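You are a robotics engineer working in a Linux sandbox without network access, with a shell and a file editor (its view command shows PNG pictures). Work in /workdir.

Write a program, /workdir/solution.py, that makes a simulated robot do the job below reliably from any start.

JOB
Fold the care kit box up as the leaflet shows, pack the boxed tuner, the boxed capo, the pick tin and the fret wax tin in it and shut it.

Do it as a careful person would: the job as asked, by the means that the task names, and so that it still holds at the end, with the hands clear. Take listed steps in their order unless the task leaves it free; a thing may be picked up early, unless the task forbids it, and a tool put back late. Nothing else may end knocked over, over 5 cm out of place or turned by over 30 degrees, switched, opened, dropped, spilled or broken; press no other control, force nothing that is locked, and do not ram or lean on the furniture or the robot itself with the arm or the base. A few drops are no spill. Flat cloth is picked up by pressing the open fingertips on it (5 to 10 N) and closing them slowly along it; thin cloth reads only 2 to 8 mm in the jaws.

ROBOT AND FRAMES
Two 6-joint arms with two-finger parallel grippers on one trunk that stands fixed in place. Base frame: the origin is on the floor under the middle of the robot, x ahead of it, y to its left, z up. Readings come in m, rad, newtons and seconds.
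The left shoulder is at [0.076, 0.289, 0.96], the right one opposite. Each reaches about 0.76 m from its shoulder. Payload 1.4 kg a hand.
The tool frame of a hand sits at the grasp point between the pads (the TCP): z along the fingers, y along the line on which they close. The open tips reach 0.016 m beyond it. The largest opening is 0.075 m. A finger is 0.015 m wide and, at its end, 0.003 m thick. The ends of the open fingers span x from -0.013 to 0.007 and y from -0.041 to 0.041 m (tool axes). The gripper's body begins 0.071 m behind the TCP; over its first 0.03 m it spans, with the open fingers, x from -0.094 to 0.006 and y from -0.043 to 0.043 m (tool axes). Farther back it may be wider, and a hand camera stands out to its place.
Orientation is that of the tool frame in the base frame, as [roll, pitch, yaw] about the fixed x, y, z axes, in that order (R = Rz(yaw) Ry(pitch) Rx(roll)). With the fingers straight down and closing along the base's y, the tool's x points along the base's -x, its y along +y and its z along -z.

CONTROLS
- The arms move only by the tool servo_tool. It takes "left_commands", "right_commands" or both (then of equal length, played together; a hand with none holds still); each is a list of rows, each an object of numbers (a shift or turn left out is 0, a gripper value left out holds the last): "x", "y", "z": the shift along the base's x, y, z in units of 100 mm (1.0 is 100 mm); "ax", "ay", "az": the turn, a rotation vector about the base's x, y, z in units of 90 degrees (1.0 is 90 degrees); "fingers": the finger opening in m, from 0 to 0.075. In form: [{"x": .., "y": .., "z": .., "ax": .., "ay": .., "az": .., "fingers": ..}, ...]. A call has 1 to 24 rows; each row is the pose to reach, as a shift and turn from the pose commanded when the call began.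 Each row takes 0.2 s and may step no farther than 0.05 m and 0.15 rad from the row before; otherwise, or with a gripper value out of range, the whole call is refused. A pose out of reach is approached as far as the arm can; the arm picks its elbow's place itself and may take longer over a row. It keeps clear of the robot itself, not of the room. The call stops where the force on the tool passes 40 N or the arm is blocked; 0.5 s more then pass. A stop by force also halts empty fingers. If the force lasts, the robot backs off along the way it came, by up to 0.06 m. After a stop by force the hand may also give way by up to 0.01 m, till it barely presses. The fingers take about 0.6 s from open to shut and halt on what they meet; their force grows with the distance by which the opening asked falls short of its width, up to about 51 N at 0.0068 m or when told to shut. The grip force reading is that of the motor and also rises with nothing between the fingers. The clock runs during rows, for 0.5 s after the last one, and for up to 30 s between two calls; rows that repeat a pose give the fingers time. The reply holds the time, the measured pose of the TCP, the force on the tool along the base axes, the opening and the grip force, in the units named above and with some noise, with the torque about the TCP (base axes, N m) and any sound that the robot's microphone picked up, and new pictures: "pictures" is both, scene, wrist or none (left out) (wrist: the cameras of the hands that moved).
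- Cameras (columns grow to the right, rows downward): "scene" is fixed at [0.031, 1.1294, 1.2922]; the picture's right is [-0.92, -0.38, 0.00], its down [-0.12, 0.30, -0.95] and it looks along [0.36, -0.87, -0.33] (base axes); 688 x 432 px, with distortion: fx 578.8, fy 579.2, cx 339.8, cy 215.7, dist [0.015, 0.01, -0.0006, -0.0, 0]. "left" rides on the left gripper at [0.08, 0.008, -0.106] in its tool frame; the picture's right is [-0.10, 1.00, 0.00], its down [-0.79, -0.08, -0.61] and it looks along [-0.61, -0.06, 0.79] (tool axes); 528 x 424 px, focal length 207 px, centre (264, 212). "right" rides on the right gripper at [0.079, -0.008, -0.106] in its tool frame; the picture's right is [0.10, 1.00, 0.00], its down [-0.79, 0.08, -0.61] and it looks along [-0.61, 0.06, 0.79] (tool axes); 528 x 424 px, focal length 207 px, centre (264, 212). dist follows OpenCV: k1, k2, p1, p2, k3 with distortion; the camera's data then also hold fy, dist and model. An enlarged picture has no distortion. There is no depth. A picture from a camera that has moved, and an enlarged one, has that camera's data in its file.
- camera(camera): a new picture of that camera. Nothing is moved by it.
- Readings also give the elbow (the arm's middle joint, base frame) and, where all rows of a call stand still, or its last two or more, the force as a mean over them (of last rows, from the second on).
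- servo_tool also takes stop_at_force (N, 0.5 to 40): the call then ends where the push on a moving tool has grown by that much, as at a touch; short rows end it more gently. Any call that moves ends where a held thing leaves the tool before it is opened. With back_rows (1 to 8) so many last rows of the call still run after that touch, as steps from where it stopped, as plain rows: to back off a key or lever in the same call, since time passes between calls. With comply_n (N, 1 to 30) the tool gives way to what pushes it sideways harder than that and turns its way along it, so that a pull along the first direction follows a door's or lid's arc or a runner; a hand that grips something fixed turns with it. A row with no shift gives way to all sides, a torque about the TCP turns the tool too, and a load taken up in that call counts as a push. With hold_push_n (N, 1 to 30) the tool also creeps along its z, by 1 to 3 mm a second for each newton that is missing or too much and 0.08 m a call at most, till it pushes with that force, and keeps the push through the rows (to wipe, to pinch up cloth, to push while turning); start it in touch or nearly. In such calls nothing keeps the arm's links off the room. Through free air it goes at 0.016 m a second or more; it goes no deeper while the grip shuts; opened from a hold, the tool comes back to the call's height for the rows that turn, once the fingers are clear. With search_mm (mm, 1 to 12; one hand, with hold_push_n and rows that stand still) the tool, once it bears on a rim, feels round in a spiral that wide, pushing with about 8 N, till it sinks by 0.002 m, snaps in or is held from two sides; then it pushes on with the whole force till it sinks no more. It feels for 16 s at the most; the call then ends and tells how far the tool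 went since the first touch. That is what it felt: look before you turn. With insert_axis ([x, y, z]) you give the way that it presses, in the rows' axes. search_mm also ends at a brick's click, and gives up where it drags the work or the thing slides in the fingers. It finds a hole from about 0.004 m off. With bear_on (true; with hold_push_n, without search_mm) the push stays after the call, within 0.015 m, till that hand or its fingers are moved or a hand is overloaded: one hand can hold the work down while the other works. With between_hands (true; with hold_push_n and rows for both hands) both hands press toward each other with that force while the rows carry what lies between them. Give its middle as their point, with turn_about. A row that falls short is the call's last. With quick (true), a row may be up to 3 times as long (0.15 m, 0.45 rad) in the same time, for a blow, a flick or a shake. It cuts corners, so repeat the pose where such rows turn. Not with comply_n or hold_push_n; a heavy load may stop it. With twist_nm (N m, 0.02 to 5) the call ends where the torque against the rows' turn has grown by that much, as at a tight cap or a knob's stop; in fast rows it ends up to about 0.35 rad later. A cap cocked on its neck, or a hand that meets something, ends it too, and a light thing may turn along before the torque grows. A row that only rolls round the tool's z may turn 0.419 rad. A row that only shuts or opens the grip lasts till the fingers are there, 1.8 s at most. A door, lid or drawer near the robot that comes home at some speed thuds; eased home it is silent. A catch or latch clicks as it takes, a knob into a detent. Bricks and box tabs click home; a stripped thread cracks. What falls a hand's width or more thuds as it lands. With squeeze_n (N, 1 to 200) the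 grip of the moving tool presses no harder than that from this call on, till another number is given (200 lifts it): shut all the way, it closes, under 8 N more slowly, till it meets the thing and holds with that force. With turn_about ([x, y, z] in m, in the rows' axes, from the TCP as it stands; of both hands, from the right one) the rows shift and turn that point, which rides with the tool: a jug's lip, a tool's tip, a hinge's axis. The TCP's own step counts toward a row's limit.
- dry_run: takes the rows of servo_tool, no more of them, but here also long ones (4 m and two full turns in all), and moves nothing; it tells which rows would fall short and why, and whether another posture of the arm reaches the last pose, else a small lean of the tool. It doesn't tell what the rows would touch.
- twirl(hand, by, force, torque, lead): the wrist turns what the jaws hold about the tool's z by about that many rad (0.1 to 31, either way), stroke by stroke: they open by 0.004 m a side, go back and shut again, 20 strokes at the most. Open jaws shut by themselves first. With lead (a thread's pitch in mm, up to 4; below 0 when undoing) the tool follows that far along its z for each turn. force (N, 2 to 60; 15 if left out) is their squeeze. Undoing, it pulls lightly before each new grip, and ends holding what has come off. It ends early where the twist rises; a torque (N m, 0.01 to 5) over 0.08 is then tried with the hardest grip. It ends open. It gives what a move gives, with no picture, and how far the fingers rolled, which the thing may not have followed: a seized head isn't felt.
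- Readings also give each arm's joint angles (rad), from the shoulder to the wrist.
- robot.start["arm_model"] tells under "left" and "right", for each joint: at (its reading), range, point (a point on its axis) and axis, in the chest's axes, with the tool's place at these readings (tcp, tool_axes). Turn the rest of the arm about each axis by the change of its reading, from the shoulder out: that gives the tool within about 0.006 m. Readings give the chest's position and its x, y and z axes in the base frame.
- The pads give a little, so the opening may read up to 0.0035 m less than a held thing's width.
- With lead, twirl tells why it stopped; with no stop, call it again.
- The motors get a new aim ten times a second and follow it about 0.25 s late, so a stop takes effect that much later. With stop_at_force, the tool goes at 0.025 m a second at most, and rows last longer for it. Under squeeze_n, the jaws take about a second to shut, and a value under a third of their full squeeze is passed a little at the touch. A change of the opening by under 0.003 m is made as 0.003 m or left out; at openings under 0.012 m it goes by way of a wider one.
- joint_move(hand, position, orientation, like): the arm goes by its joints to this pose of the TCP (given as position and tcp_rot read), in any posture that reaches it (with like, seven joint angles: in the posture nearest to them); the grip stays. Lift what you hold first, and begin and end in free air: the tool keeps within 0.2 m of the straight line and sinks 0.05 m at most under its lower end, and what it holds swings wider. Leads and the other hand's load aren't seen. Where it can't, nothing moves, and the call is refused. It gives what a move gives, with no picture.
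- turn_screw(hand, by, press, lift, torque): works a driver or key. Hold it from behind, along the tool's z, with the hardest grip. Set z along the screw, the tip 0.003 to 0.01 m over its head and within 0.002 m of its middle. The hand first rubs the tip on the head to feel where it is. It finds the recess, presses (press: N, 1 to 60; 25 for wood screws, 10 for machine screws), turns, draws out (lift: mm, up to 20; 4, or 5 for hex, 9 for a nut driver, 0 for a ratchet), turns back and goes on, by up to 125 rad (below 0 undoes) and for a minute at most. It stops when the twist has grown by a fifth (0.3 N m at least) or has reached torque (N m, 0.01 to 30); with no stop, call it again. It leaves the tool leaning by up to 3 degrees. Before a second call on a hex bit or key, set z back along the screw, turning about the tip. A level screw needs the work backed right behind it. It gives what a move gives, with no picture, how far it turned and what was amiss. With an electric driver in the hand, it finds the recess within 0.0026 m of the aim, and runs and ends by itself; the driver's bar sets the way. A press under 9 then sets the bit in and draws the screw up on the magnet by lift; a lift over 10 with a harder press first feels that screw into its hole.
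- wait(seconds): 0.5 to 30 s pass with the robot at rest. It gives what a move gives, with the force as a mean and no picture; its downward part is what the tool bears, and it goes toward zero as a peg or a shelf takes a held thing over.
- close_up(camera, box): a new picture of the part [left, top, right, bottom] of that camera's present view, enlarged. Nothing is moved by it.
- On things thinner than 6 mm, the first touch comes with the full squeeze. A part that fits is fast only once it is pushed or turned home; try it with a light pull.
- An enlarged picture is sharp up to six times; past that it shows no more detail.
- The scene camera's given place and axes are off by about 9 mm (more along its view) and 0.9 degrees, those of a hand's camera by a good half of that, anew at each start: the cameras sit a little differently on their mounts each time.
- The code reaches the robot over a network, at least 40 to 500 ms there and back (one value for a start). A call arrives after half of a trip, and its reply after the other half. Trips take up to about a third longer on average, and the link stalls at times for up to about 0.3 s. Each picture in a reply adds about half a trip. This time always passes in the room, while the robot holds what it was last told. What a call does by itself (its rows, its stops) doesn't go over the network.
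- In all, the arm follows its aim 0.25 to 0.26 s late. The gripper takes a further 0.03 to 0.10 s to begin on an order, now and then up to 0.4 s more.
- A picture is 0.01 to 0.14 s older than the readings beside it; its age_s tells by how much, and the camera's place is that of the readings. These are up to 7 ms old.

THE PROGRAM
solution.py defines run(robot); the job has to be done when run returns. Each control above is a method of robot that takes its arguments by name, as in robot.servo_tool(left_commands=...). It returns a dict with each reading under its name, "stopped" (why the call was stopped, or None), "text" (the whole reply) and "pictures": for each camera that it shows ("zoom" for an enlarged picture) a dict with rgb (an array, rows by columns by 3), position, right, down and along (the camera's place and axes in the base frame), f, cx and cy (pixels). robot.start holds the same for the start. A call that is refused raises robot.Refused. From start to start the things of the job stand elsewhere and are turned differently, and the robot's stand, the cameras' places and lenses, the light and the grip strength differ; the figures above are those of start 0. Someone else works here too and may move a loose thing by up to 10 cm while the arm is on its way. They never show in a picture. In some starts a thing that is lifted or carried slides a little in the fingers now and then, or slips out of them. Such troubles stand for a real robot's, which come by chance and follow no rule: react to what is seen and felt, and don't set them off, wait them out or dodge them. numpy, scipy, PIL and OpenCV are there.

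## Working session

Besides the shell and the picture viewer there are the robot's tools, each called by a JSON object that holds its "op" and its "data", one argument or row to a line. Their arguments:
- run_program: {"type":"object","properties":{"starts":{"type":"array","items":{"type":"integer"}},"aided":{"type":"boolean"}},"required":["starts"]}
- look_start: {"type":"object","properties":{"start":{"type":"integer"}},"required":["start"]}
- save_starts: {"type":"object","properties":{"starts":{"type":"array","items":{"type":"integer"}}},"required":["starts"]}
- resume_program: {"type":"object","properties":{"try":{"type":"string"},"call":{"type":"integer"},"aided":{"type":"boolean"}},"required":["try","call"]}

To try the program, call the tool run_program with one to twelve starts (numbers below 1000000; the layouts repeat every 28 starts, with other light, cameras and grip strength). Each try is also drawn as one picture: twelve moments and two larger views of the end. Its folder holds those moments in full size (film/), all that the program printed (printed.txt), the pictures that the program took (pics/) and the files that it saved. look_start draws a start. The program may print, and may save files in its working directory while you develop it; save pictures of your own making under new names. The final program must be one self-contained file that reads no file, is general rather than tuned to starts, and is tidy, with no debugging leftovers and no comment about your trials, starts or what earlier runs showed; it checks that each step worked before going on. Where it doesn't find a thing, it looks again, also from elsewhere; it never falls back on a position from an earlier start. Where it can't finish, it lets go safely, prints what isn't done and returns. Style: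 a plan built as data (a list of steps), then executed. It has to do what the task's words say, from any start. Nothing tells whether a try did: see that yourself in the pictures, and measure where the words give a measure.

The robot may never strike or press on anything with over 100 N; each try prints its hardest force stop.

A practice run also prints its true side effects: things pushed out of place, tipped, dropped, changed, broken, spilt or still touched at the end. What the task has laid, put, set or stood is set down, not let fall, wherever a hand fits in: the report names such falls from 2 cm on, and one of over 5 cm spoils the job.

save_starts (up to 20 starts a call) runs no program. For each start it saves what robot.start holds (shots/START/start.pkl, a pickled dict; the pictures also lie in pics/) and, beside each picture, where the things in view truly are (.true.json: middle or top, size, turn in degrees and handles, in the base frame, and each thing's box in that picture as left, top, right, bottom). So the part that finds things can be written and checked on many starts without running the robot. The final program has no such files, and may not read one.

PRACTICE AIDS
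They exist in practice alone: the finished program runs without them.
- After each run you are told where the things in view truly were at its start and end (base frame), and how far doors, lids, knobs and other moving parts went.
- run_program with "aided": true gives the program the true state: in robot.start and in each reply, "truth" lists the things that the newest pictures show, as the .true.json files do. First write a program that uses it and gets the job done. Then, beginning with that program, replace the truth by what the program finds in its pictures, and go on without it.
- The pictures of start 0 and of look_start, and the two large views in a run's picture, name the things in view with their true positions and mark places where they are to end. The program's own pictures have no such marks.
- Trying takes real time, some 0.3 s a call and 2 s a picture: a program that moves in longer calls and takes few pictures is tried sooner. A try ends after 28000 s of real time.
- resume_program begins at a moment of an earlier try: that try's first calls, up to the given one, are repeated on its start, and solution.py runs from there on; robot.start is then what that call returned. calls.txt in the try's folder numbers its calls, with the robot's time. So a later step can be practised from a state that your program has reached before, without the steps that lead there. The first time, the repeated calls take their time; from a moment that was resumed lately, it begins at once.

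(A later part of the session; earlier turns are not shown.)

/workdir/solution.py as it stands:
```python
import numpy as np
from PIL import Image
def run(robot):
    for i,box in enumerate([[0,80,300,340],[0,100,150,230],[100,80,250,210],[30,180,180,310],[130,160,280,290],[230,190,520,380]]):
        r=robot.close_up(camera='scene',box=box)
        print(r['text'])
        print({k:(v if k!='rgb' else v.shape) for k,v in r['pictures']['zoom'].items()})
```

{"op": "run_program", "data": {
  "starts": [4],
  "aided": true
}}

```text
start 4: the program ran to its end; ended at 1 s after 6 calls; force stops 0; side effects: none; picture: runs/002_start4/film.png
truly, at the start (base frame, m): care kit box middle [0.508, 0.005, 0.754], turned -179.0 degrees; boxed tuner middle [0.541, 0.225, 0.764], turned 91.0 degrees; care kit box inside top [0.508, 0.003, 0.756], turned -179.0 degrees; boxed capo middle [0.375, 0.206, 0.762], turned -156.0 degrees; pick tin middle [0.473, -0.445, 0.757], turned -27.0 degrees; fret wax tin middle [0.572, -0.45, 0.756], turned 114.0 degrees; care kit box right lid wing middle [0.41, -0.196, 0.754], turned to 0.0 degrees (shut 90.0, open 0.0); care kit box right back ear middle [0.399, -0.097, 0.754], turned to 0.0 degrees (shut 90.0, open 0.0); care kit box right front ear middle [0.397, 0.106, 0.754], turned to -0.0 degrees (shut 90.0, open 0.0); care kit box right side middle [0.398, 0.004, 0.754], turned to 0.0 degrees (shut 90.0, open 0.0); care kit box lid middle [0.51, -0.192, 0.754], turned to 0.0 degrees (shut 90.0, open 0.0); care kit box back wall middle [0.509, -0.096, 0.754], turned to -0.0 degrees (shut 90.0, open 0.0); care kit box lid flap middle [0.511, -0.282, 0.754], turned to 0.0 degrees (shut 90.0, open 0.0);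 packing board middle [0.509, -0.042, 0.746], turned -89.0 degrees; care kit box front wall middle [0.507, 0.106, 0.754], turned to -0.0 degrees (shut 90.0, open 0.0); care kit box wall top middle [0.507, 0.133, 0.754], turned to 0.0 degrees (shut 90.0, open 0.0)
truly, at the end (base frame, m): care kit box middle [0.508, 0.005, 0.754], turned -179.0 degrees; boxed tuner middle [0.541, 0.225, 0.764], turned 91.0 degrees; care kit box inside top [0.508, 0.003, 0.756], turned -179.0 degrees; boxed capo middle [0.375, 0.206, 0.762], turned -156.0 degrees; pick tin middle [0.473, -0.445, 0.757], turned -27.0 degrees; fret wax tin middle [0.572, -0.45, 0.756], turned 114.0 degrees; care kit box right lid wing middle [0.41, -0.196, 0.754], turned to 0.0 degrees (shut 90.0, open 0.0); care kit box right back ear middle [0.399, -0.097, 0.754], turned to 0.0 degrees (shut 90.0, open 0.0); care kit box right front ear middle [0.397, 0.106, 0.754], turned to -0.0 degrees (shut 90.0, open 0.0); care kit box right side middle [0.398, 0.004, 0.754], turned to 0.0 degrees (shut 90.0, open 0.0); care kit box lid middle [0.51, -0.192, 0.754], turned to 0.0 degrees (shut 90.0, open 0.0); care kit box back wall middle [0.509, -0.096, 0.754], turned to -0.0 degrees (shut 90.0, open 0.0); care kit box lid flap middle [0.511, -0.282, 0.754], turned to 0.0 degrees (shut 90.0, open 0.0); packing board middle [0.509, -0.042, 0.746], turned -89.0 degrees; care kit box front wall middle [0.507, 0.106, 0.754], turned to -0.0 degrees (shut 90.0, open 0.0); care kit box wall top middle [0.507, 0.133, 0.754], turned to 0.0 degrees (shut 90.0, open 0.0)
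truly, parts that move: care kit box right lid wing turns from 90 (shut) to 0 (open) degrees: 0 at the start, 0 to 0 on the way, 0 at the end; care kit box right back ear turns from 90 (shut) to 0 (open) degrees: 0 at the start, 0 to 0 on the way, 0 at the end; care kit box right front ear turns from 90 (shut) to 0 (open) degrees: -0 at the start, -0 to -0 on the way, -0 at the end; care kit box right side turns from 90 (shut) to 0 (open) degrees: 0 at the start, 0 to 0 on the way, 0 at the end; care kit box lid turns from 90 (shut) to 0 (open) degrees: 0 at the start, 0 to 0 on the way, 0 at the end; care kit box back wall turns from 90 (shut) to 0 (open) degrees: -0 at the start, -0 to -0 on the way, -0 at the end; care kit box lid flap turns from 90 (shut) to 0 (open) degrees: 0 at the start, 0 to 0 on the way, 0 at the end; care kit box front wall turns from 90 (shut) to 0 (open) degrees: -0 at the start, -0 to -0 on the way, -0 at the end
1.67 times; it has an f, cx and cy of its own
{'position': array([0.1489, 0.7102, 1.1795]), 'right': array([-0.8718, -0.4898,  0.    ]), 'down': array([-0.184 ,  0.3274, -0.9268]), 'along': array([ 0.454 , -0.808 , -0.3756]), 'f': 949.0, 'cx': 580.7, 'cy': 225.9, 'age_s': 0.015, 'rgb': (433, 688, 3)}
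3.34 times; it has an f, cx and cy of its own
{'position': array([0.1489, 0.7102, 1.1795]), 'right': array([-0.8718, -0.4898,  0.    ]), 'down': array([-0.184 ,  0.3274, -0.9268]), 'along': array([ 0.454 , -0.808 , -0.3756]), 'f': 1900.4, 'cx': 1163.0, 'cy': 385.1, 'age_s': 0.018, 'rgb': (433, 688, 3)}
3.34 times; it has an f, cx and cy of its own
{'position': array([0.1489, 0.7102, 1.1795]), 'right': array([-0.8718, -0.4898,  0.    ]), 'down': array([-0.184 ,  0.3274, -0.9268]), 'along': array([ 0.454 , -0.808 , -0.3756]), 'f': 1899.2, 'cx': 892.9, 'cy': 452.0, 'age_s': 0.021, 'rgb': (433, 688, 3)}
3.34 times; it has an f, cx and cy of its own
{'position': array([0.1489, 0.7102, 1.1795]), 'right': array([-0.8718, -0.4898,  0.    ]), 'down': array([-0.184 ,  0.3274, -0.9268]), 'along': array([ 0.454 , -0.808 , -0.3756]), 'f': 1898.1, 'cx': 1124.6, 'cy': 118.8, 'age_s': 0.033, 'rgb': (433, 688, 3)}
3.33 times; it has an f, cx and cy of its own
{'position': array([0.1489, 0.7102, 1.1795]), 'right': array([-0.8718, -0.4898,  0.    ]), 'down': array([-0.184 ,  0.3274, -0.9268]), 'along': array([ 0.454 , -0.808 , -0.3756]), 'f': 1895.7, 'cx': 792.5, 'cy': 185.4, 'age_s': 0.022, 'rgb': (433, 688, 3)}
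2.28 times; it has an f, cx and cy of its own
{'position': array([0.1489, 0.7102, 1.1795]), 'right': array([-0.8718, -0.4898,  0.    ]), 'down': array([-0.184 ,  0.3274, -0.9268]), 'along': array([ 0.454 , -0.808 , -0.3756]), 'f': 1297.9, 'cx': 263.8, 'cy': 58.6, 'age_s': 0.025, 'rgb': (433, 688, 3)}
```

```bash
cd /workdir; ls -R runs/002_start4; cat > mont.py <<'E'
import sys
from PIL import Image, ImageDraw
def mont(files,cols,out='/tmp/m.png',scale=1.0):
    ims=[Image.open(f).convert('RGB') for f in files]
    if scale!=1: ims=[im.resize((int(im.width*scale),int(im.height*scale)),Image.LANCZOS) for im in ims]
    W=max(i.width for i in ims);H=max(i.height for i in ims)
    rows=(len(ims)+cols-1)//cols
    m=Image.new('RGB',(W*cols,H*rows))
    d=ImageDraw.Draw(m)
    for i,im in enumerate(ims):
        m.paste(im,(i%cols*W,i//cols*H)); d.text((i%cols*W+3,i//cols*H+3),files[i].split('/')[-1],fill=(255,255,0))
    m.save(out)
if __name__=='__main__':
    mont(sys.argv[3:],int(sys.argv[1]),scale=float(sys.argv[2]))
E
python3 mont.py 2 1 runs/002_start4/pics/*zoom*.png
```

```text
runs/002_start4:
calls.txt
film
film.png
pics
printed.txt
solution.py

runs/002_start4/film:
00_0s.png
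01_0s.png
02_0s.png
03_0s.png
04_0s.png
05_0s.png
06_1s.png
07_1s.png
08_1s.png
09_1s.png
10_1s.png
11_1s.png

runs/002_start4/pics:
000_left.json
000_left.png
000_right.json
000_right.png
000_scene.json
000_scene.png
001_zoom.json
001_zoom.png
002_zoom.json
002_zoom.png
003_zoom.json
003_zoom.png
004_zoom.json
004_zoom.png
005_zoom.json
005_zoom.png
006_zoom.json
006_zoom.png
```

View /tmp/m.png

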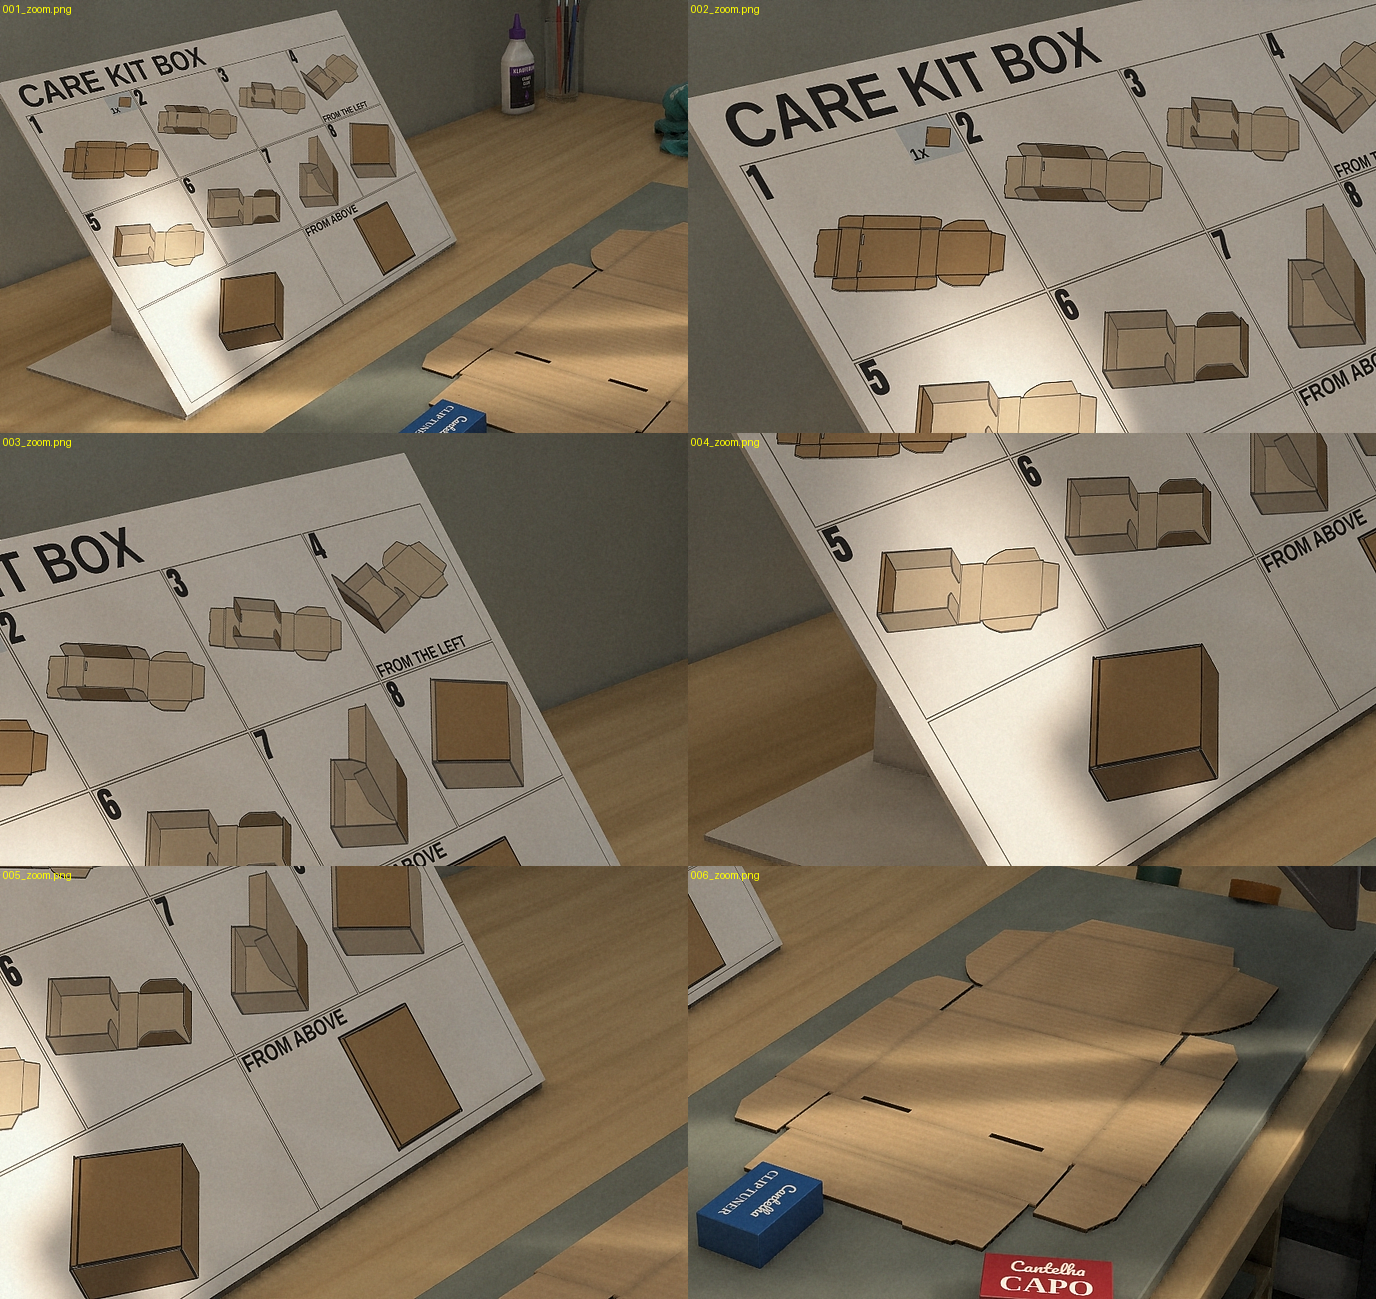

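```bash
cd /workdir; pip list 2>/dev/null; which gcc g++ cc; cat runs/002_start4/calls.txt | head; mkdir -p dev; cat > dev/lib0.py <<'E'
import numpy as np, time, json
from scipy.spatial.transform import Rotation as Rot
np.set_printoptions(precision=4,suppress=True,linewidth=200)
def rpy(a): return Rot.from_euler('xyz',a).as_matrix()
def rv(v): return Rot.from_rotvec(v).as_matrix()
def logr(R): return Rot.from_matrix(R).as_rotvec()
DOWN=np.diag([-1.,1.,-1.])
def Rz(d): return rv([0,0,np.radians(d)])
def Ry(d): return rv([0,np.radians(d),0])
def Rx(d): return rv([np.radians(d),0,0])
class Bot:
    def __init__(s,robot):
        s.r=robot; s.last=robot.start
        s.cmd={h:s.pose(h) for h in('left','right')}
    def pose(s,h): return np.array(s.last[h+'_position']),rpy(s.last[h+'_tcp_rot'])
    def show(s,tag=''):
        L=s.last
        for h in('left','right'):
            p,R=s.pose(h)
            print(f"{tag} t={L['clock']:.1f} {h[0]} p={p} err={(p-s.cmd[h][0])*1000} rerr={np.degrees(logr(R@s.cmd[h][1].T)).round(1)} F={L[h+'_contact_force']} o={L[h+'_opening']} q={L[h+'_joint angles']}",L['stopped'] or '')
    def path(s,paths,step=0.03,rstep=0.14,hold=0,**kw):
        # paths: hand -> list of (p,R,fingers)
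        n=len(next(iter(paths.values())))
        rows={h:[] for h in paths}
        cur={h:s.cmd[h] for h in paths}
        for i in range(n):
            k=1
            for h in paths:
                p,R,f=paths[h][i]; p=np.array(p,float)
                k=max(k,int(np.ceil(np.linalg.norm(p-cur[h][0])/step)),int(np.ceil(np.linalg.norm(logr(R@cur[h][1].T))/rstep)))
            for h in paths:
                p,R,f=paths[h][i]; p=np.array(p,float); w=logr(R@cur[h][1].T)
                for j in range(1,k+1):
                    rows[h].append((cur[h][0]+(p-cur[h][0])*j/k,rv(w*j/k)@cur[h][1],f))
                cur[h]=(p,R)
        for h in rows: rows[h]+=[rows[h][-1]]*hold
        N=len(next(iter(rows.values())))
        pics=kw.pop('pictures',None)
        for a in range(0,N,24):
            args=dict(kw)
            if pics and a+24>=N: args['pictures']=pics
            for h in rows:
                p0,R0=s.cmd[h]; out=[]
                for p,R,f in rows[h][a:a+24]:
                    d=(p-p0)*10; w=logr(R@R0.T)/(np.pi/2)
                    row=dict(x=d[0],y=d[1],z=d[2],ax=w[0],ay=w[1],az=w[2])
                    if f is not None: row['fingers']=f
                    out.append({k:float(v) for k,v in row.items()})
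                args[h+'_commands']=out
            s.last=s.r.servo_tool(**args)
            for h in rows: s.cmd[h]=rows[h][a:a+24][-1][:2]
            if s.last['stopped']:
                print('STOPPED',s.last['stopped'])
                for h in rows: s.cmd[h]=s.pose(h)
                break
        return s.last
    def go(s,h,p,R=None,f=None,**kw):
        return s.path({h:[(p,s.cmd[h][1] if R is None else R,f)]},**kw)
E
cat > dev/e1.py <<'E'
def run(robot):
    b=Bot(robot); b.show('start')
    T={t['name']:t for t in robot.start['truth']}
    c=np.array(T['care kit box']['centre'])
    r=b.path({'left':[([c[0]-0.02,c[1]+0.12,0.97],DOWN,0.075)],'right':[([c[0]-0.02,c[1]-0.2,0.97],DOWN,0.075)]},pictures='both'); b.show('a')
    print(r['text']); print(r.keys())
    r=robot.close_up(camera='left',box=[130,20,400,230])
    r=robot.close_up(camera='right',box=[130,20,400,230])
    r=b.path({'left':[([c[0]-0.02,c[1]+0.32,1.05],DOWN,0.075)],'right':[([c[0]+0.02,c[1]-0.05,1.05],Ry(-35)@DOWN,0.075)]},pictures='both'); b.show('b')
    r=robot.close_up(camera='right',box=[100,0,430,240])
    r=robot.close_up(camera='right',box=[130,60,290,200])
    r=robot.close_up(camera='right',box=[250,60,410,200])
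    r=b.path({'left':[([0.45,0.2,0.85],DOWN,0.075)],'right':[([0.45,-0.1,0.85],Rz(90)@DOWN,0.075)]},pictures='both'); b.show('c')
    r=robot.close_up(camera='scene',box=[200,50,450,280])
    r=robot.close_up(camera='scene',box=[350,50,600,280])
E
cat dev/lib0.py dev/e1.py > solution.py
```

```text
1 0.1 s close_up
2 0.3 s close_up
3 0.4 s close_up
4 0.6 s close_up
5 0.8 s close_up
6 1.0 s close_upwhich: no gcc in (/usr/local/sbin:/usr/local/bin:/usr/sbin:/usr/bin:/sbin:/bin)
which: no g++ in (/usr/local/sbin:/usr/local/bin:/usr/sbin:/usr/bin:/sbin:/bin)
which: no cc in (/usr/local/sbin:/usr/local/bin:/usr/sbin:/usr/bin:/sbin:/bin)
```

{"op": "run_program", "data": {
  "starts": [7],
  "aided": true
}}

```text
start 7: the program ran to its end; ended at 13 s after 10 calls; force stops 0; side effects: none; picture: runs/003_start7/film.png
truly, at the start (base frame, m): care kit box middle [0.481, 0.061, 0.754], turned -180.0 degrees; boxed tuner middle [0.593, 0.363, 0.764], turned 142.0 degrees; care kit box inside top [0.481, 0.059, 0.756], turned -180.0 degrees; boxed capo middle [0.369, 0.361, 0.762], turned 16.0 degrees; pick tin middle [0.595, -0.301, 0.761], turned -121.0 degrees; fret wax tin middle [0.357, -0.326, 0.762], turned 81.0 degrees; care kit box right lid wing middle [0.383, -0.139, 0.754], turned to 0.0 degrees (shut 90.0, open 0.0); care kit box right back ear middle [0.372, -0.04, 0.754], turned to 0.0 degrees (shut 90.0, open 0.0); care kit box lid middle [0.483, -0.136, 0.754], turned to 0.0 degrees (shut 90.0, open 0.0); care kit box back wall middle [0.482, -0.04, 0.754], turned to -0.0 degrees (shut 90.0, open 0.0); care kit box right side middle [0.371, 0.06, 0.754], turned to 0.0 degrees (shut 90.0, open 0.0); care kit box lid flap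 middle [0.483, -0.227, 0.754], turned to 0.0 degrees (shut 90.0, open 0.0); red plug middle [0.325, 0.663, 0.747], turned 13.0 degrees; packing board middle [0.482, 0.014, 0.746], turned -90.0 degrees; red plug middle [0.365, 0.663, 0.747], turned 171.0 degrees; yellow plug middle [0.395, 0.663, 0.747], turned 119.0 degrees
truly, at the end (base frame, m): care kit box middle [0.481, 0.061, 0.754], turned -180.0 degrees; boxed tuner middle [0.593, 0.363, 0.764], turned 142.0 degrees; care kit box inside top [0.481, 0.059, 0.756], turned -180.0 degrees; boxed capo middle [0.369, 0.361, 0.762], turned 16.0 degrees; pick tin middle [0.595, -0.301, 0.761], turned -121.0 degrees; fret wax tin middle [0.357, -0.326, 0.762], turned 81.0 degrees; care kit box right lid wing middle [0.383, -0.139, 0.754], turned to 0.0 degrees (shut 90.0, open 0.0); care kit box right front ear middle [0.37, 0.162, 0.754], turned to -0.0 degrees (shut 90.0, open 0.0); care kit box right side middle [0.371, 0.06, 0.754], turned to 0.0 degrees (shut 90.0, open 0.0); care kit box front wall middle [0.481, 0.161, 0.754], turned to -0.0 degrees (shut 90.0, open 0.0); care kit box wall top middle [0.481, 0.189, 0.754], turned to -0.0 degrees (shut 90.0, open 0.0); care kit box lid flap middle [0.483, -0.227, 0.754], turned to 0.0 degrees (shut 90.0, open 0.0); care kit box lid middle [0.483, -0.136, 0.754], turned to 0.0 degrees (shut 90.0, open 0.0); care kit box inner wall middle [0.48, 0.216, 0.754], turned to 0.0 degrees (shut 90.0, open 0.0); packing board middle [0.482, 0.014, 0.746], turned -90.0 degrees; care kit box right back ear middle [0.372, -0.04, 0.754], turned to 0.0 degrees (shut 90.0, open 0.0)
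truly, parts that move: care kit box right lid wing turns from 90 (shut) to 0 (open) degrees: 0 at the start, 0 to 0 on the way, 0 at the end; care kit box right back ear turns from 90 (shut) to 0 (open) degrees: 0 at the start, 0 to 0 on the way, 0 at the end; care kit box lid turns from 90 (shut) to 0 (open) degrees: 0 at the start, 0 to 0 on the way, 0 at the end; care kit box back wall turns from 90 (shut) to 0 (open) degrees: -0 at the start, -0 to -0 on the way, -0 at the end; care kit box right side turns from 90 (shut) to 0 (open) degrees: 0 at the start, 0 to 0 on the way, 0 at the end; care kit box lid flap turns from 90 (shut) to 0 (open) degrees: 0 at the start, 0 to 0 on the way, 0 at the end; care kit box inner wall turns from 90 (shut) to 0 (open) degrees: 0 at the start, 0 to 0 on the way, 0 at the end; care kit box wall top turns from 90 (shut) to 0 (open) degrees: -0 at the start, -0 to -0 on the way, -0 at the end
9 l p=[0.4311 0.2256 0.9695] err=[-29.9  44.6  -0.5] rerr=[-0.6 -0.9 -0.8] F=[-4.1, 0.7, -1.6] o=0.075 q=[0.175, 0.592, 0.0, 1.094, 1.438, 1.562, 0.161] 
a t=2.9 r p=[ 0.438  -0.1266  0.968 ] err=[-23.   12.4  -2. ] rerr=[ 1.7 -3.1 -0.3] F=[-7.4, -3.5, -3.1] o=0.075 q=[0.387, 0.723, 0.0, 0.881, 1.477, 1.566, 0.394] 
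clock: 2.9
left_position: [0.4311, 0.2256, 0.9695]
left_tcp_rot: [-3.131, 0.016, 3.128]
left_contact_force: [-4.1, 0.7, -1.6]
left_torque: [0.0, -0.04, -0.03]
left_opening: 0.075
left_gripper_force: 0.0
left_joint angles: [0.175, 0.592, 0.0, 1.094, 1.438, 1.562, 0.161]
left_elbow: [0.2249, 0.271, 1.179]
right_position: [0.438, -0.1266, 0.968]
right_tcp_rot: [3.112, 0.054, 3.135]
right_contact_force: [-7.4, -3.5, -3.1]
right_torque: [0.14, -0.31, -0.04]
right_opening: 0.075
right_gripper_force: 0.1
right_joint angles: [0.387, 0.723, 0.0, 0.881, 1.477, 1.566, 0.394]
right_elbow: [0.24, -0.2269, 1.1578]
right hand out of reach, approached as far as the arm can: row 11 (row 11: joint 4 at its end (1 is at the shoulder); short by 0.012 m and 0.0 rad)
left joints allow a turn about the tool's z of: [2.269, -1.92]
right joints allow a turn about the tool's z of: [1.571, -2.443]
chest position: [0.0001, -0.0003, 0.96]
chest axes: [[1.0, 0.0, 0.0], [0.0, 1.0, 0.0], [0.0, 0.0, 1.0]]
dict_keys(['stopped', 'text', 'clock', 'left_position', 'left_tcp_rot', 'left_contact_force', 'left_torque', 'left_opening', 'left_gripper_force', 'left_joint angles', 'left_elbow', 'right_position', 'right_tcp_rot', 'right_contact_force', 'right_torque', 'right_opening', 'right_gripper_force', 'right_joint angles', 'right_elbow', 'right hand out of reach, approached as far as the arm can', "left joints allow a turn about the tool's z of", "right joints allow a turn about the tool's z of", 'chest position', 'chest axes', 'truth', 'pictures'])
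b t=6.0 l p=[0.4286 0.2925 0.9913] err=[-32.4 -88.5 -58.7] rerr=[-0.  -0.6  0.8] F=[6.6, 0.0, 2.1] o=0.075 q=[0.017, 0.572, 0.0, 1.037, 1.52, 1.571, 0.03] 
b t=6.0 r p=[ 0.4403 -0.0755  0.9992] err=[-60.7 -86.5 -50.8] rerr=[ 0.5 22.   0.7] F=[1.6, 0.5, 0.5] o=0.075 q=[0.524, 0.714, 0.0, 0.759, 1.466, 1.674, 0.504] 
c t=11.2 l p=[0.4121 0.1143 0.796 ] err=[-37.9 -85.7 -54. ] rerr=[-0.1  0.4 -0.9] F=[-4.3, 2.6, -0.1] o=0.075 q=[0.438, 0.806, 0.0, 1.442, 0.899, 1.566, 0.422] 
c t=11.2 r p=[ 0.3855 -0.187   0.8011] err=[-64.5 -87.  -48.9] rerr=[-21.1   1.3  -1.6] F=[-0.2, -1.0, 2.1] o=0.075 q=[0.574, 0.754, 0.0, 1.646, 0.97, 1.862, -0.937]
```

```bash
cd /workdir; head -8 runs/003_start7/printed.txt; cat runs/003_start7/calls.txt; ls runs/003_start7/pics/*.png; python3 mont.py 3 1 runs/003_start7/pics/00[1-7]*.png
```

```text
start t=0.0 l p=[0.2468 0.4799 0.9648] err=[0. 0. 0.] rerr=[0. 0. 0.] F=[0.5, -0.6, -0.7] o=0.075 q=[-0.66, 0.087, 0.0, 1.796, 1.265, 1.578, -0.648] 
start t=0.0 r p=[ 0.3151 -0.1105  0.9661] err=[0. 0. 0.] rerr=[0. 0. 0.] F=[-1.0, 0.1, 1.1] o=0.075 q=[0.562, 0.307, 0.0, 1.522, 1.302, 1.562, 0.555] 
a t=2.9 l p=[0.4311 0.2256 0.9695] err=[-29.9  44.6  -0.5] rerr=[-0.6 -0.9 -0.8] F=[-4.1, 0.7, -1.6] o=0.075 q=[0.175, 0.592, 0.0, 1.094, 1.438, 1.562, 0.161] 
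a t=2.9 r p=[ 0.438  -0.1266  0.968 ] err=[-23.   12.4  -2. ] rerr=[ 1.7 -3.1 -0.3] F=[-7.4, -3.5, -3.1] o=0.075 q=[0.387, 0.723, 0.0, 0.881, 1.477, 1.566, 0.394] 
clock: 2.9
left_position: [0.4311, 0.2256, 0.9695]
left_tcp_rot: [-3.131, 0.016, 3.128]
left_contact_force: [-4.1, 0.7, -1.6]
1 2.9 s servo_tool
2 3.7 s close_up
3 4.2 s close_up
4 6.0 s servo_tool
5 6.9 s close_up
6 7.4 s close_up
7 7.8 s close_up
8 11.2 s servo_tool
9 12.1 s close_up
10 12.5 s close_up
runs/003_start7/pics/000_left.png
runs/003_start7/pics/000_right.png
runs/003_start7/pics/000_scene.png
runs/003_start7/pics/001_left.png
runs/003_start7/pics/001_right.png
runs/003_start7/pics/001_scene.png
runs/003_start7/pics/002_zoom.png
runs/003_start7/pics/003_zoom.png
runs/003_start7/pics/004_left.png
runs/003_start7/pics/004_right.png
runs/003_start7/pics/004_scene.png
runs/003_start7/pics/005_zoom.png
runs/003_start7/pics/006_zoom.png
runs/003_start7/pics/007_zoom.png
runs/003_start7/pics/008_left.png
runs/003_start7/pics/008_right.png
runs/003_start7/pics/008_scene.png
runs/003_start7/pics/009_zoom.png
runs/003_start7/pics/010_zoom.png
```

View /tmp/m.png

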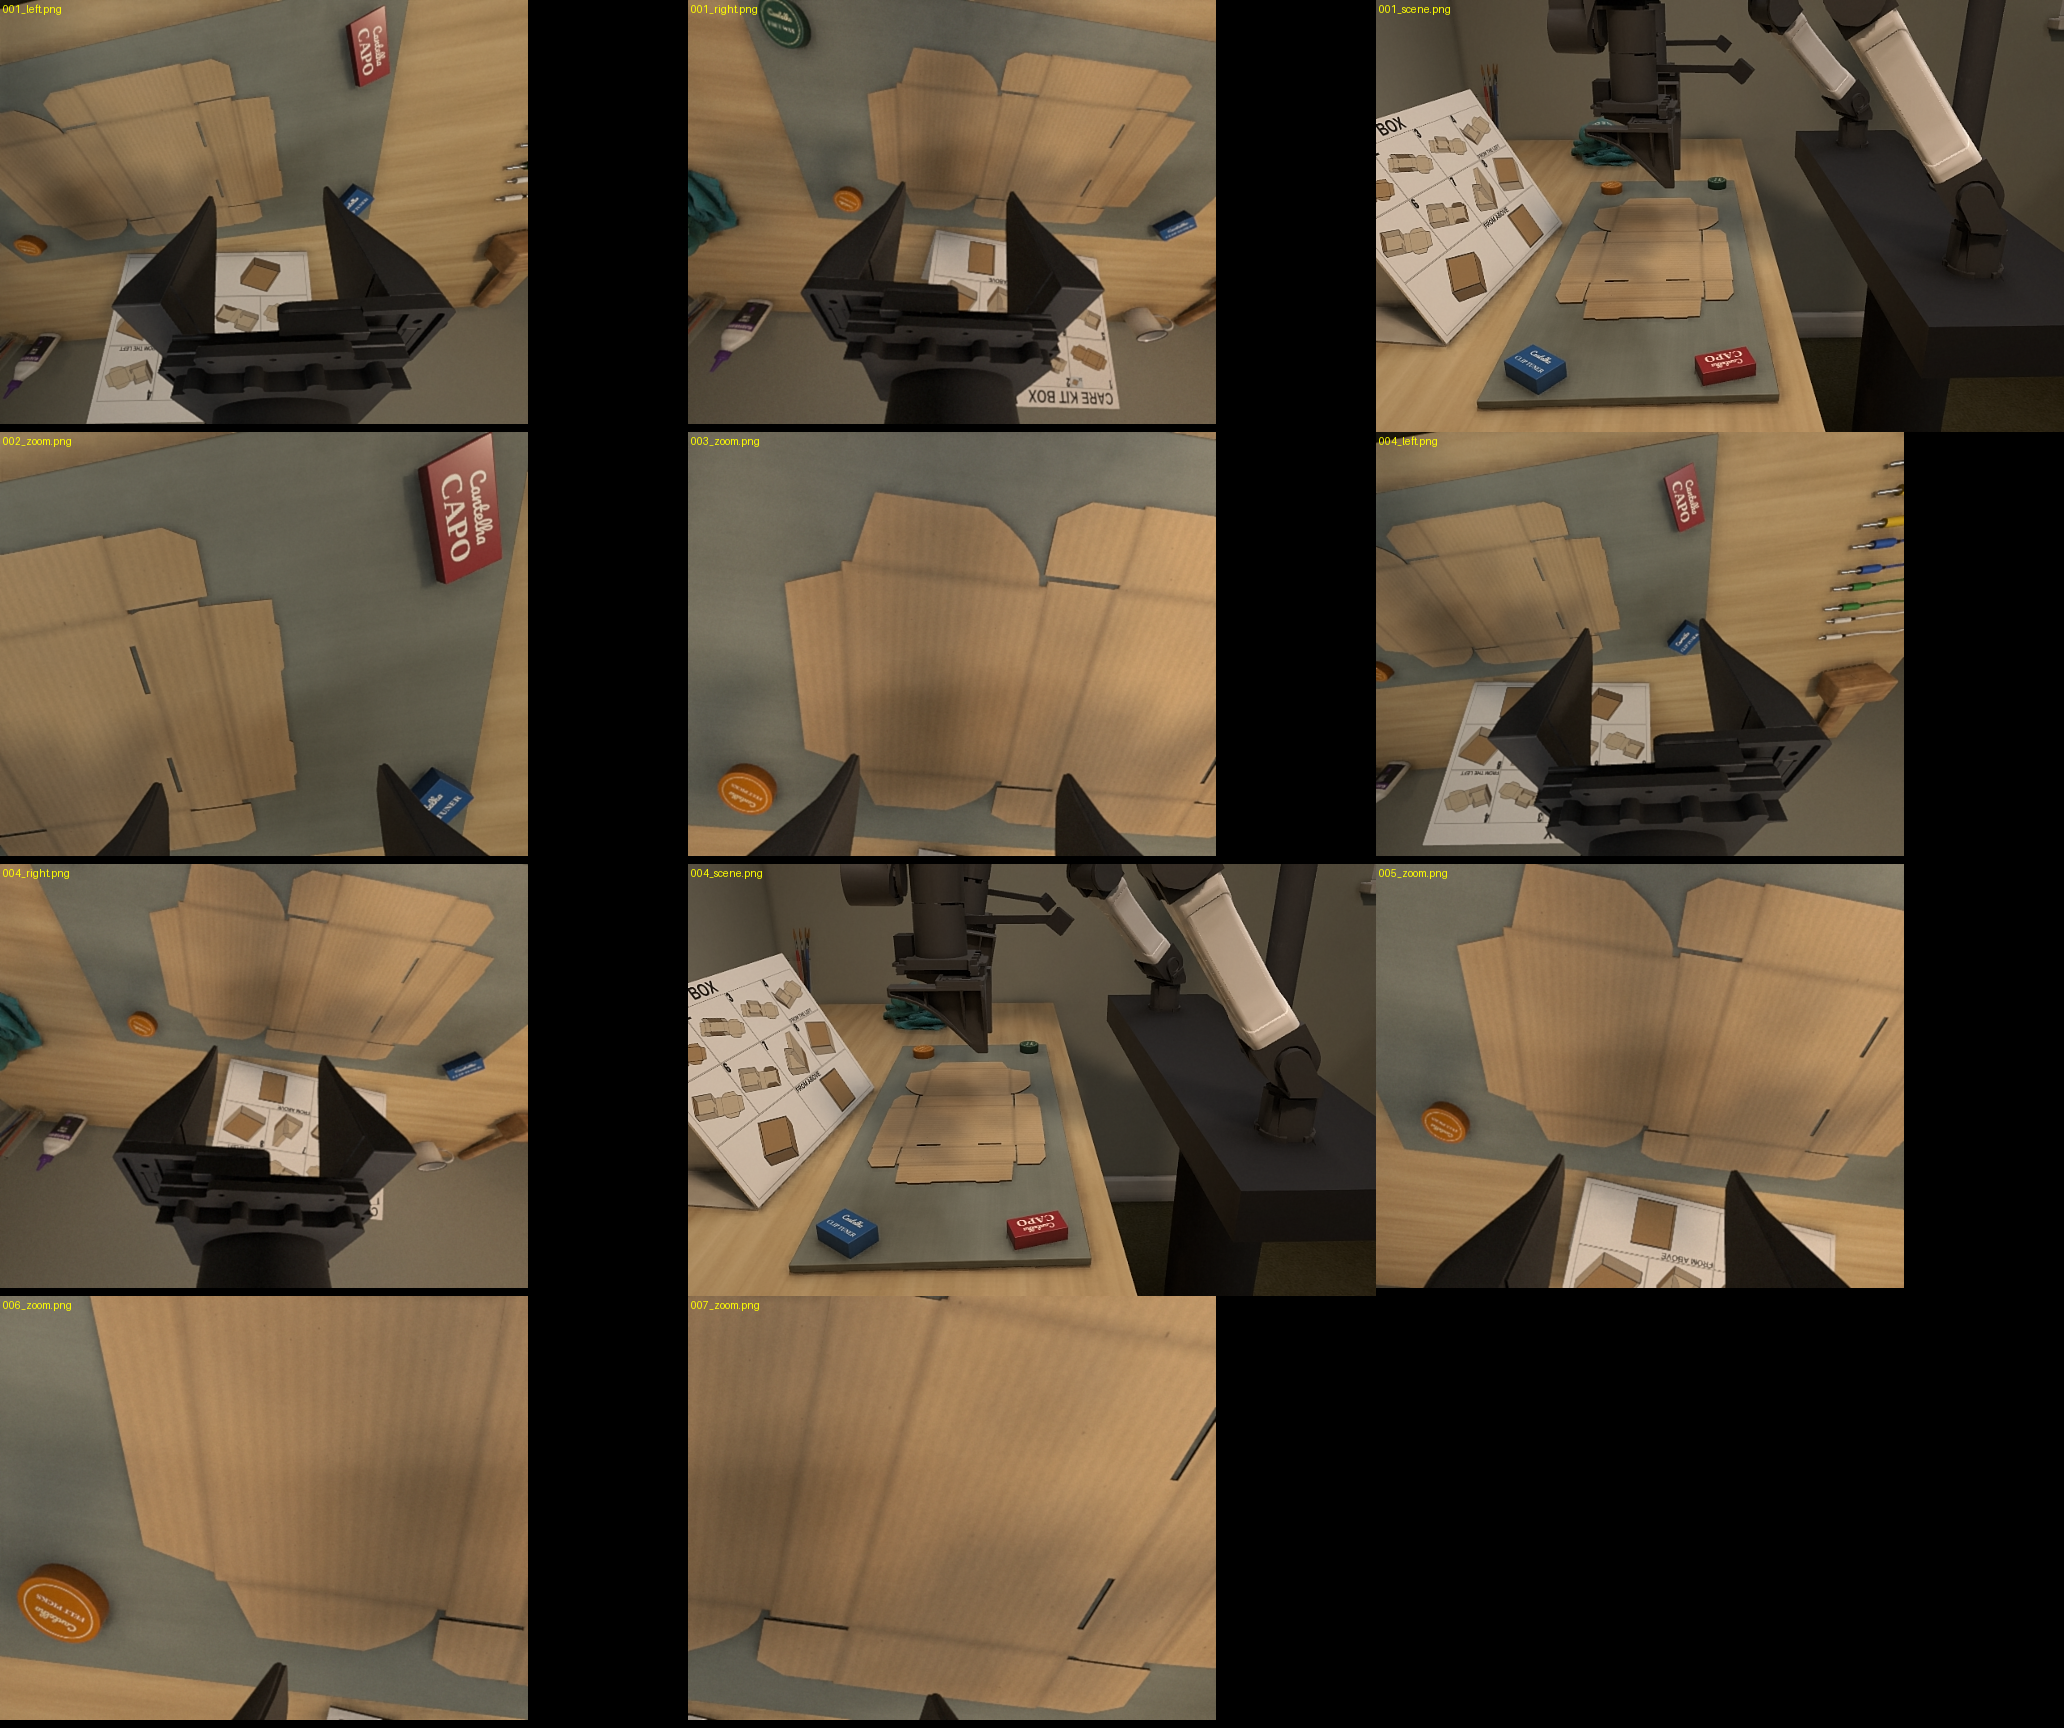

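```bash
cd /workdir; python3 mont.py 2 1 runs/003_start7/pics/008_scene.png runs/003_start7/pics/008_left.png runs/003_start7/pics/009*.png runs/003_start7/pics/010*.png; python3 - <<'E'
import pickle,numpy as np
np.set_printoptions(precision=4,suppress=True,linewidth=200)
from scipy.spatial.transform import Rotation as Rot
for s in (0,1,5):
  d=pickle.load(open(f'shots/{s}/start.pkl','rb'))
  for h in('left','right'):
    m=d['arm_model'][h]
    # bring to zero config
    P=np.array(m['point']);A=np.array(m['axis']);q=np.array(m['at']);tcp=np.array(m['tcp']);T=np.array(m['tool_axes']).T
    tgt=np.array([0,0,0,np.pi/2,np.pi/2,np.pi/2,0])
    for j in range(7):
        if j==2: continue
        R=Rot.from_rotvec(A[j]/np.linalg.norm(A[j])*(tgt[j]-q[j])).as_matrix()
        for k in range(j+1,7):
            P[k]=P[j]+R@(P[k]-P[j]);A[k]=R@A[k]
        tcp=P[j]+R@(tcp-P[j]);T=R@T
    print(s,h);print(np.c_[P,A][[0,1,3,4,5,6]] if s==0 else '');print(tcp,T.ravel(),d['chest position'])
E
```

```text
0 left
[[ 0.06    0.3    -0.0409  0.      0.     -1.    ]
 [ 0.0801  0.3     0.     -0.      1.      0.    ]
 [ 0.08    0.2999  0.264  -0.      1.     -0.    ]
 [ 0.325   0.2999  0.3239 -0.      1.     -0.    ]
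 [ 0.3645  0.3     0.2499  1.     -0.     -0.    ]
 [ 0.325   0.3     0.2146  0.     -0.0001  1.    ]]
[0.281  0.2999 0.0837] [-1.      0.     -0.     -0.0001  1.      0.0001  0.      0.     -1.    ] [0.0, -0.0001, 0.9601]
0 right
[[ 0.06   -0.3    -0.0409  0.      0.      1.    ]
 [ 0.08   -0.3     0.     -0.0001  1.      0.    ]
 [ 0.08   -0.3     0.264  -0.0001  1.     -0.    ]
 [ 0.325  -0.3     0.324  -0.0001  1.     -0.    ]
 [ 0.3645 -0.3     0.25   -1.      0.     -0.    ]
 [ 0.3249 -0.3     0.2148  0.     -0.     -1.    ]]
[ 0.281  -0.3     0.0837] [-1.      0.0001  0.      0.      1.     -0.     -0.     -0.0001 -1.    ] [0.0, -0.0001, 0.9601]
1 left

[0.281  0.2999 0.0837] [-1.      0.0001 -0.0001  0.0001  1.      0.      0.      0.0001 -1.    ] [0.0001, 0.0, 0.96]
1 right

[ 0.281  -0.3     0.0837] [-1.     -0.0001  0.0001  0.      1.     -0.     -0.     -0.     -1.    ] [0.0001, 0.0, 0.96]
5 left

[0.2809 0.3    0.0837] [-1.      0.     -0.0001 -0.      1.     -0.      0.0002 -0.     -1.    ] [0.0001, 0.0, 0.96]
5 right

[ 0.2809 -0.3     0.0837] [-1.      0.     -0.0002  0.      1.     -0.0001  0.0001 -0.     -1.    ] [0.0001, 0.0, 0.96]
```

View /tmp/m.png

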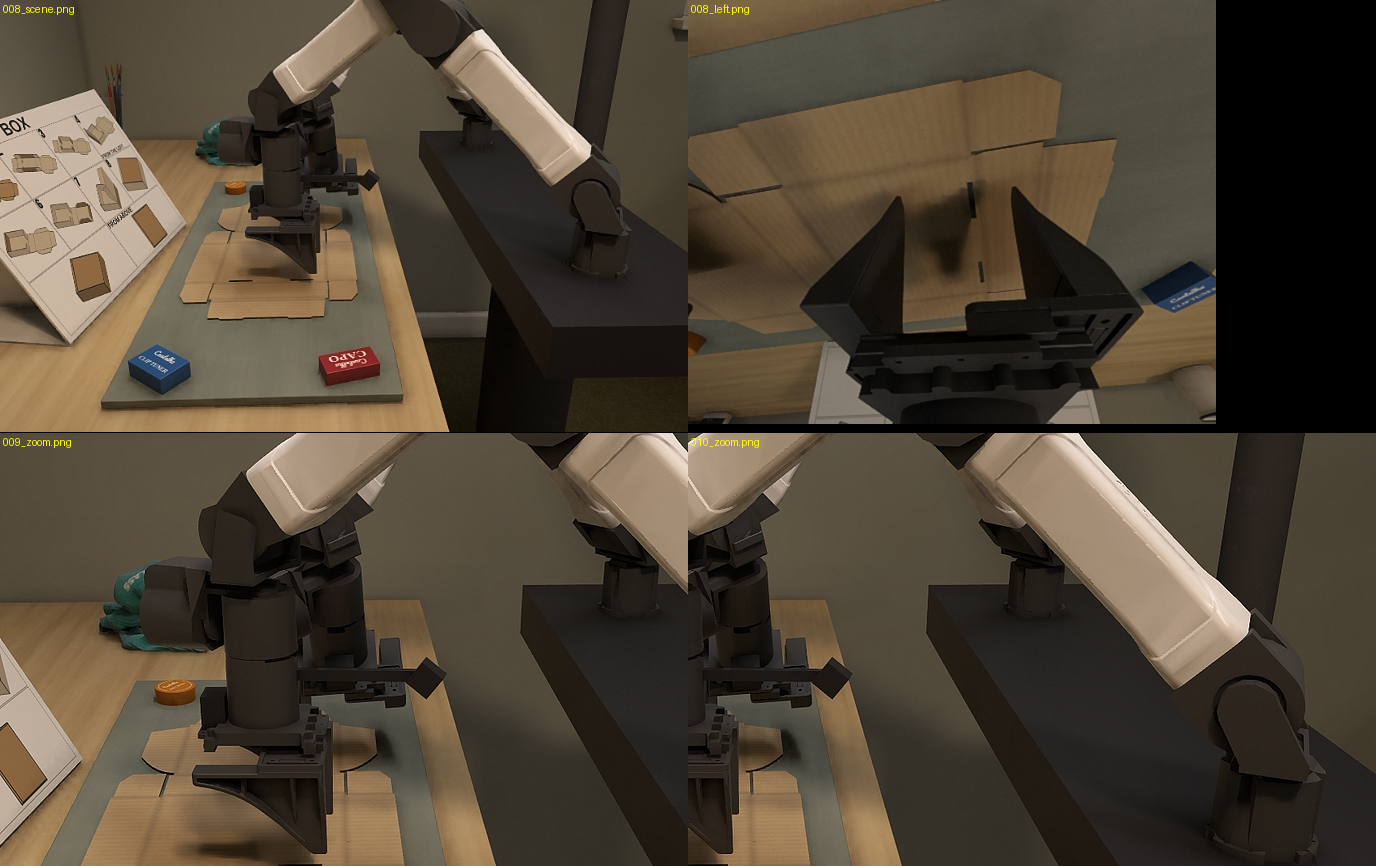

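```bash
cd /workdir; cat > dev/kin.py <<'E'
LO=np.array([-2.583,-1.535,0.035,-1.535,0.035,-2.059]); HI=np.array([3.019,2.059,3.054,1.535,3.106,2.059])
WRIST=np.array([-0.044,0,-0.1663])
SIDE={'left':1,'right':-1}
def ik(h,p,R):
    s=SIDE[h]
    W=np.asarray(p)+R@WRIST-np.array([0.06,0.3*s,0.96])
    a=np.arctan2(W[1],W[0]); r=np.hypot(W[0],W[1])-0.02
    M=rv([0,0,-a])@R@DOWN   # = Ry(phi) Rx(b) Rz(c)
    b=-np.arcsin(np.clip(M[1,2],-1,1)); phi=np.arctan2(M[0,2],M[2,2]); c=np.arctan2(M[1,0],M[1,1])
    u=r+0.074*np.sin(phi); v=W[2]+0.074*np.cos(phi)
    L1,L2,off=0.264,np.hypot(0.245,0.06),np.arctan2(0.06,0.245)
    d=np.hypot(u,v); reach=L1+L2-d
    d=min(d,L1+L2-1e-6)
    e=np.arccos(np.clip((d*d-L1*L1-L2*L2)/(2*L1*L2),-1,1))
    q2=np.arctan2(u,v)-np.arctan2(L2*np.sin(e),L1+L2*np.cos(e))
    q4=e+off
    q5=phi-q2-q4+np.pi
    q=np.array([-s*a,q2,q4,q5,np.pi/2+s*b,s*c])
    return q,min(np.min(q-LO),np.min(HI-q),reach*10)
def fk(h,q):
    s=SIDE[h]
    A=rv([0,0,-s*q[0]]); Y=lambda t:rv([0,t,0])
    p=np.array([0.02,0,0])+Y(q[1])@[0,0,0.264]+Y(q[1]+q[2]-np.pi/2)@[0.245,0,0.06]
    phi=q[1]+q[2]+q[3]-np.pi
    p=p+Y(phi)@[0,0,-0.074]
    R=A@Y(phi)@rv([s*(q[4]-np.pi/2),0,0])@rv([0,0,s*q[5]])@DOWN
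    return np.array([0.06,0.3*s,0.96])+A@p-R@WRIST,R
E
cat > /tmp/t.py <<'E'
exec(open('dev/lib0.py').read());exec(open('dev/kin.py').read())
import pickle
for s in range(4):
  d=pickle.load(open(f'shots/{s}/start.pkl','rb'))
  for h in SIDE:
    q=np.delete(d[h+'_joint angles'],2)
    p,R=fk(h,q); print(p-d[h+'_position'],logr(R@rpy(d[h+'_tcp_rot']).T), ik(h,p,R)[0]-q)
print(fk('right',[0.574, 0.754, 1.646, 0.97, 1.862, -0.937]))
# reach map
for name,R in (('down',DOWN),):
  for x in np.arange(0.2,0.62,0.04):
    print(f'{x:.2f}',' '.join(f"{ik('right',[x,y,0.77],R)[1]:5.2f}" for y in np.arange(-0.5,0.31,0.05)))
E
python3 /tmp/t.py
cat > dev/e2.py <<'E'
def run(robot):
    b=Bot(robot); b.show('start')
    T={t['name']:t for t in robot.start['truth']}
    c=np.array(T['care kit box']['centre'])
    def sh(h,tag=''):
        L=b.last;p,R=b.pose(h)
        print(f"{tag} t={L['clock']:.1f} p={p} err={((p-b.cmd[h][0])*1000).round(1)} rerr={np.degrees(logr(R@b.cmd[h][1].T)).round(1)} F={L[h+'_contact_force']} o={L[h+'_opening']}",L['stopped'] or '')
    P=np.array([c[0]-0.03,c[1]+0.03,0.82])
    b.go('left',P,DOWN,0.0); sh('left')
    b.last=robot.wait(seconds=1); sh('left','wait')
    for d in ([2,0,0],[4,0,0],[6,0,0],[10,0,0],[8,0,0],[4,0,0],[0,0,0],[0,3,0],[0,6,0],[0,10,0],[0,5,0],[0,0,0],[0,0,-3],[0,0,-6],[0,0,-10],[0,0,-5],[0,0,0]):
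        b.go('left',P+np.array(d)/1000,hold=2); sh('left',str(d))
    for z in (0.79,0.78,0.775,0.77,0.765,0.76,0.755,0.75,0.745,0.75,0.76,0.77,0.78):
        b.go('left',[P[0],P[1],z],hold=2); sh('left',f'z{z}')
    b.go('left',[P[0],P[1],0.80],hold=2)
    r=b.go('left',[P[0],P[1],0.74],stop_at_force=5); sh('left','touch'); print(r['text'])
    b.last=robot.wait(seconds=1); sh('left','wait')
    b.go('left',b.cmd['left'][0],hold=2,pictures='both'); sh('left','still')
    robot.close_up(camera='left',box=[220,150,310,230])
    b.go('left',b.cmd['left'][0]+[0,0,0.02],hold=2); sh('left','up')
E
cat dev/lib0.py dev/kin.py dev/e2.py > solution.py
```

```text
[-0.0001 -0.0004  0.0004] [ 0.0001 -0.0013 -0.0004] [ 0. -0.  0.  0.  0.  0.]
[-0.      0.0003  0.0001] [ 0.001  -0.0005  0.0014] [ 0. -0.  0. -0.  0.  0.]
[-0.0001 -0.0003 -0.    ] [-0.0014  0.0009 -0.0014] [ 0. -0.  0. -0.  0.  0.]
[-0.0002 -0.0004  0.0005] [-0.0019 -0.0007 -0.0004] [ 0. -0.  0. -0.  0.  0.]
[-0.      0.0001  0.0004] [0.0009 0.0011 0.0015] [-0. -0.  0. -0.  0. -0.]
[ 0.0002 -0.      0.0001] [-0.0001 -0.0012  0.0014] [ 0.  0. -0.  0.  0. -0.]
[-0.0005  0.0001 -0.0003] [ 0.0008  0.0026 -0.0004] [ 0. -0.  0.  0.  0.  0.]
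[-0.0003  0.0002 -0.0001] [-0.0001  0.0012 -0.0004] [ 0. -0.  0.  0.  0.  0.]
(array([ 0.3853, -0.187 ,  0.8009]), array([[-0.0213, -0.9994, -0.0262],
       [-0.9329,  0.0293, -0.3589],
       [ 0.3594,  0.0168, -0.933 ]]))
0.20  0.71  0.57  0.45  0.37  0.35  0.37  0.45  0.57  0.71  0.89  0.94  0.84  0.71  0.47  0.01 -0.46 -0.93
0.24  0.84  0.70  0.60  0.53  0.51  0.53  0.60  0.70  0.84  0.98  0.89  0.79  0.65  0.31 -0.14 -0.60 -1.06
0.28  0.99  0.86  0.76  0.70  0.68  0.70  0.76  0.86  0.99  0.92  0.83  0.72  0.54  0.12 -0.31 -0.76 -1.21
0.32  0.92  0.97  0.93  0.88  0.86  0.88  0.93  0.97  0.92  0.84  0.75  0.63  0.31 -0.09 -0.51 -0.94 -1.38
0.36  0.83  0.89  0.93  0.95  0.96  0.95  0.93  0.89  0.83  0.76  0.66  0.43  0.06 -0.32 -0.73 -1.14 -1.57
0.40  0.73  0.79  0.84  0.86  0.87  0.86  0.84  0.79  0.73  0.65  0.46  0.14 -0.21 -0.58 -0.96 -1.36 -1.78
0.44  0.61  0.68  0.73  0.75  0.76  0.75  0.73  0.68  0.61  0.41  0.14 -0.16 -0.49 -0.84 -1.21 -1.60 -2.00
0.48  0.28  0.46  0.59  0.62  0.63  0.62  0.59  0.46  0.28  0.07 -0.19 -0.47 -0.79 -1.12 -1.48 -1.85 -2.24
0.52 -0.08  0.08  0.20  0.27  0.30  0.27  0.20  0.08 -0.08 -0.29 -0.53 -0.79 -1.09 -1.41 -1.76 -2.12 -2.49
0.56 -0.46 -0.30 -0.19 -0.12 -0.10 -0.12 -0.19 -0.30 -0.46 -0.65 -0.87 -1.13 -1.41 -1.72 -2.04 -2.39 -2.75
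0.60 -0.83 -0.69 -0.58 -0.52 -0.50 -0.52 -0.58 -0.69 -0.83 -1.01 -1.22 -1.47 -1.73 -2.03 -2.34 -2.68 -3.03
```

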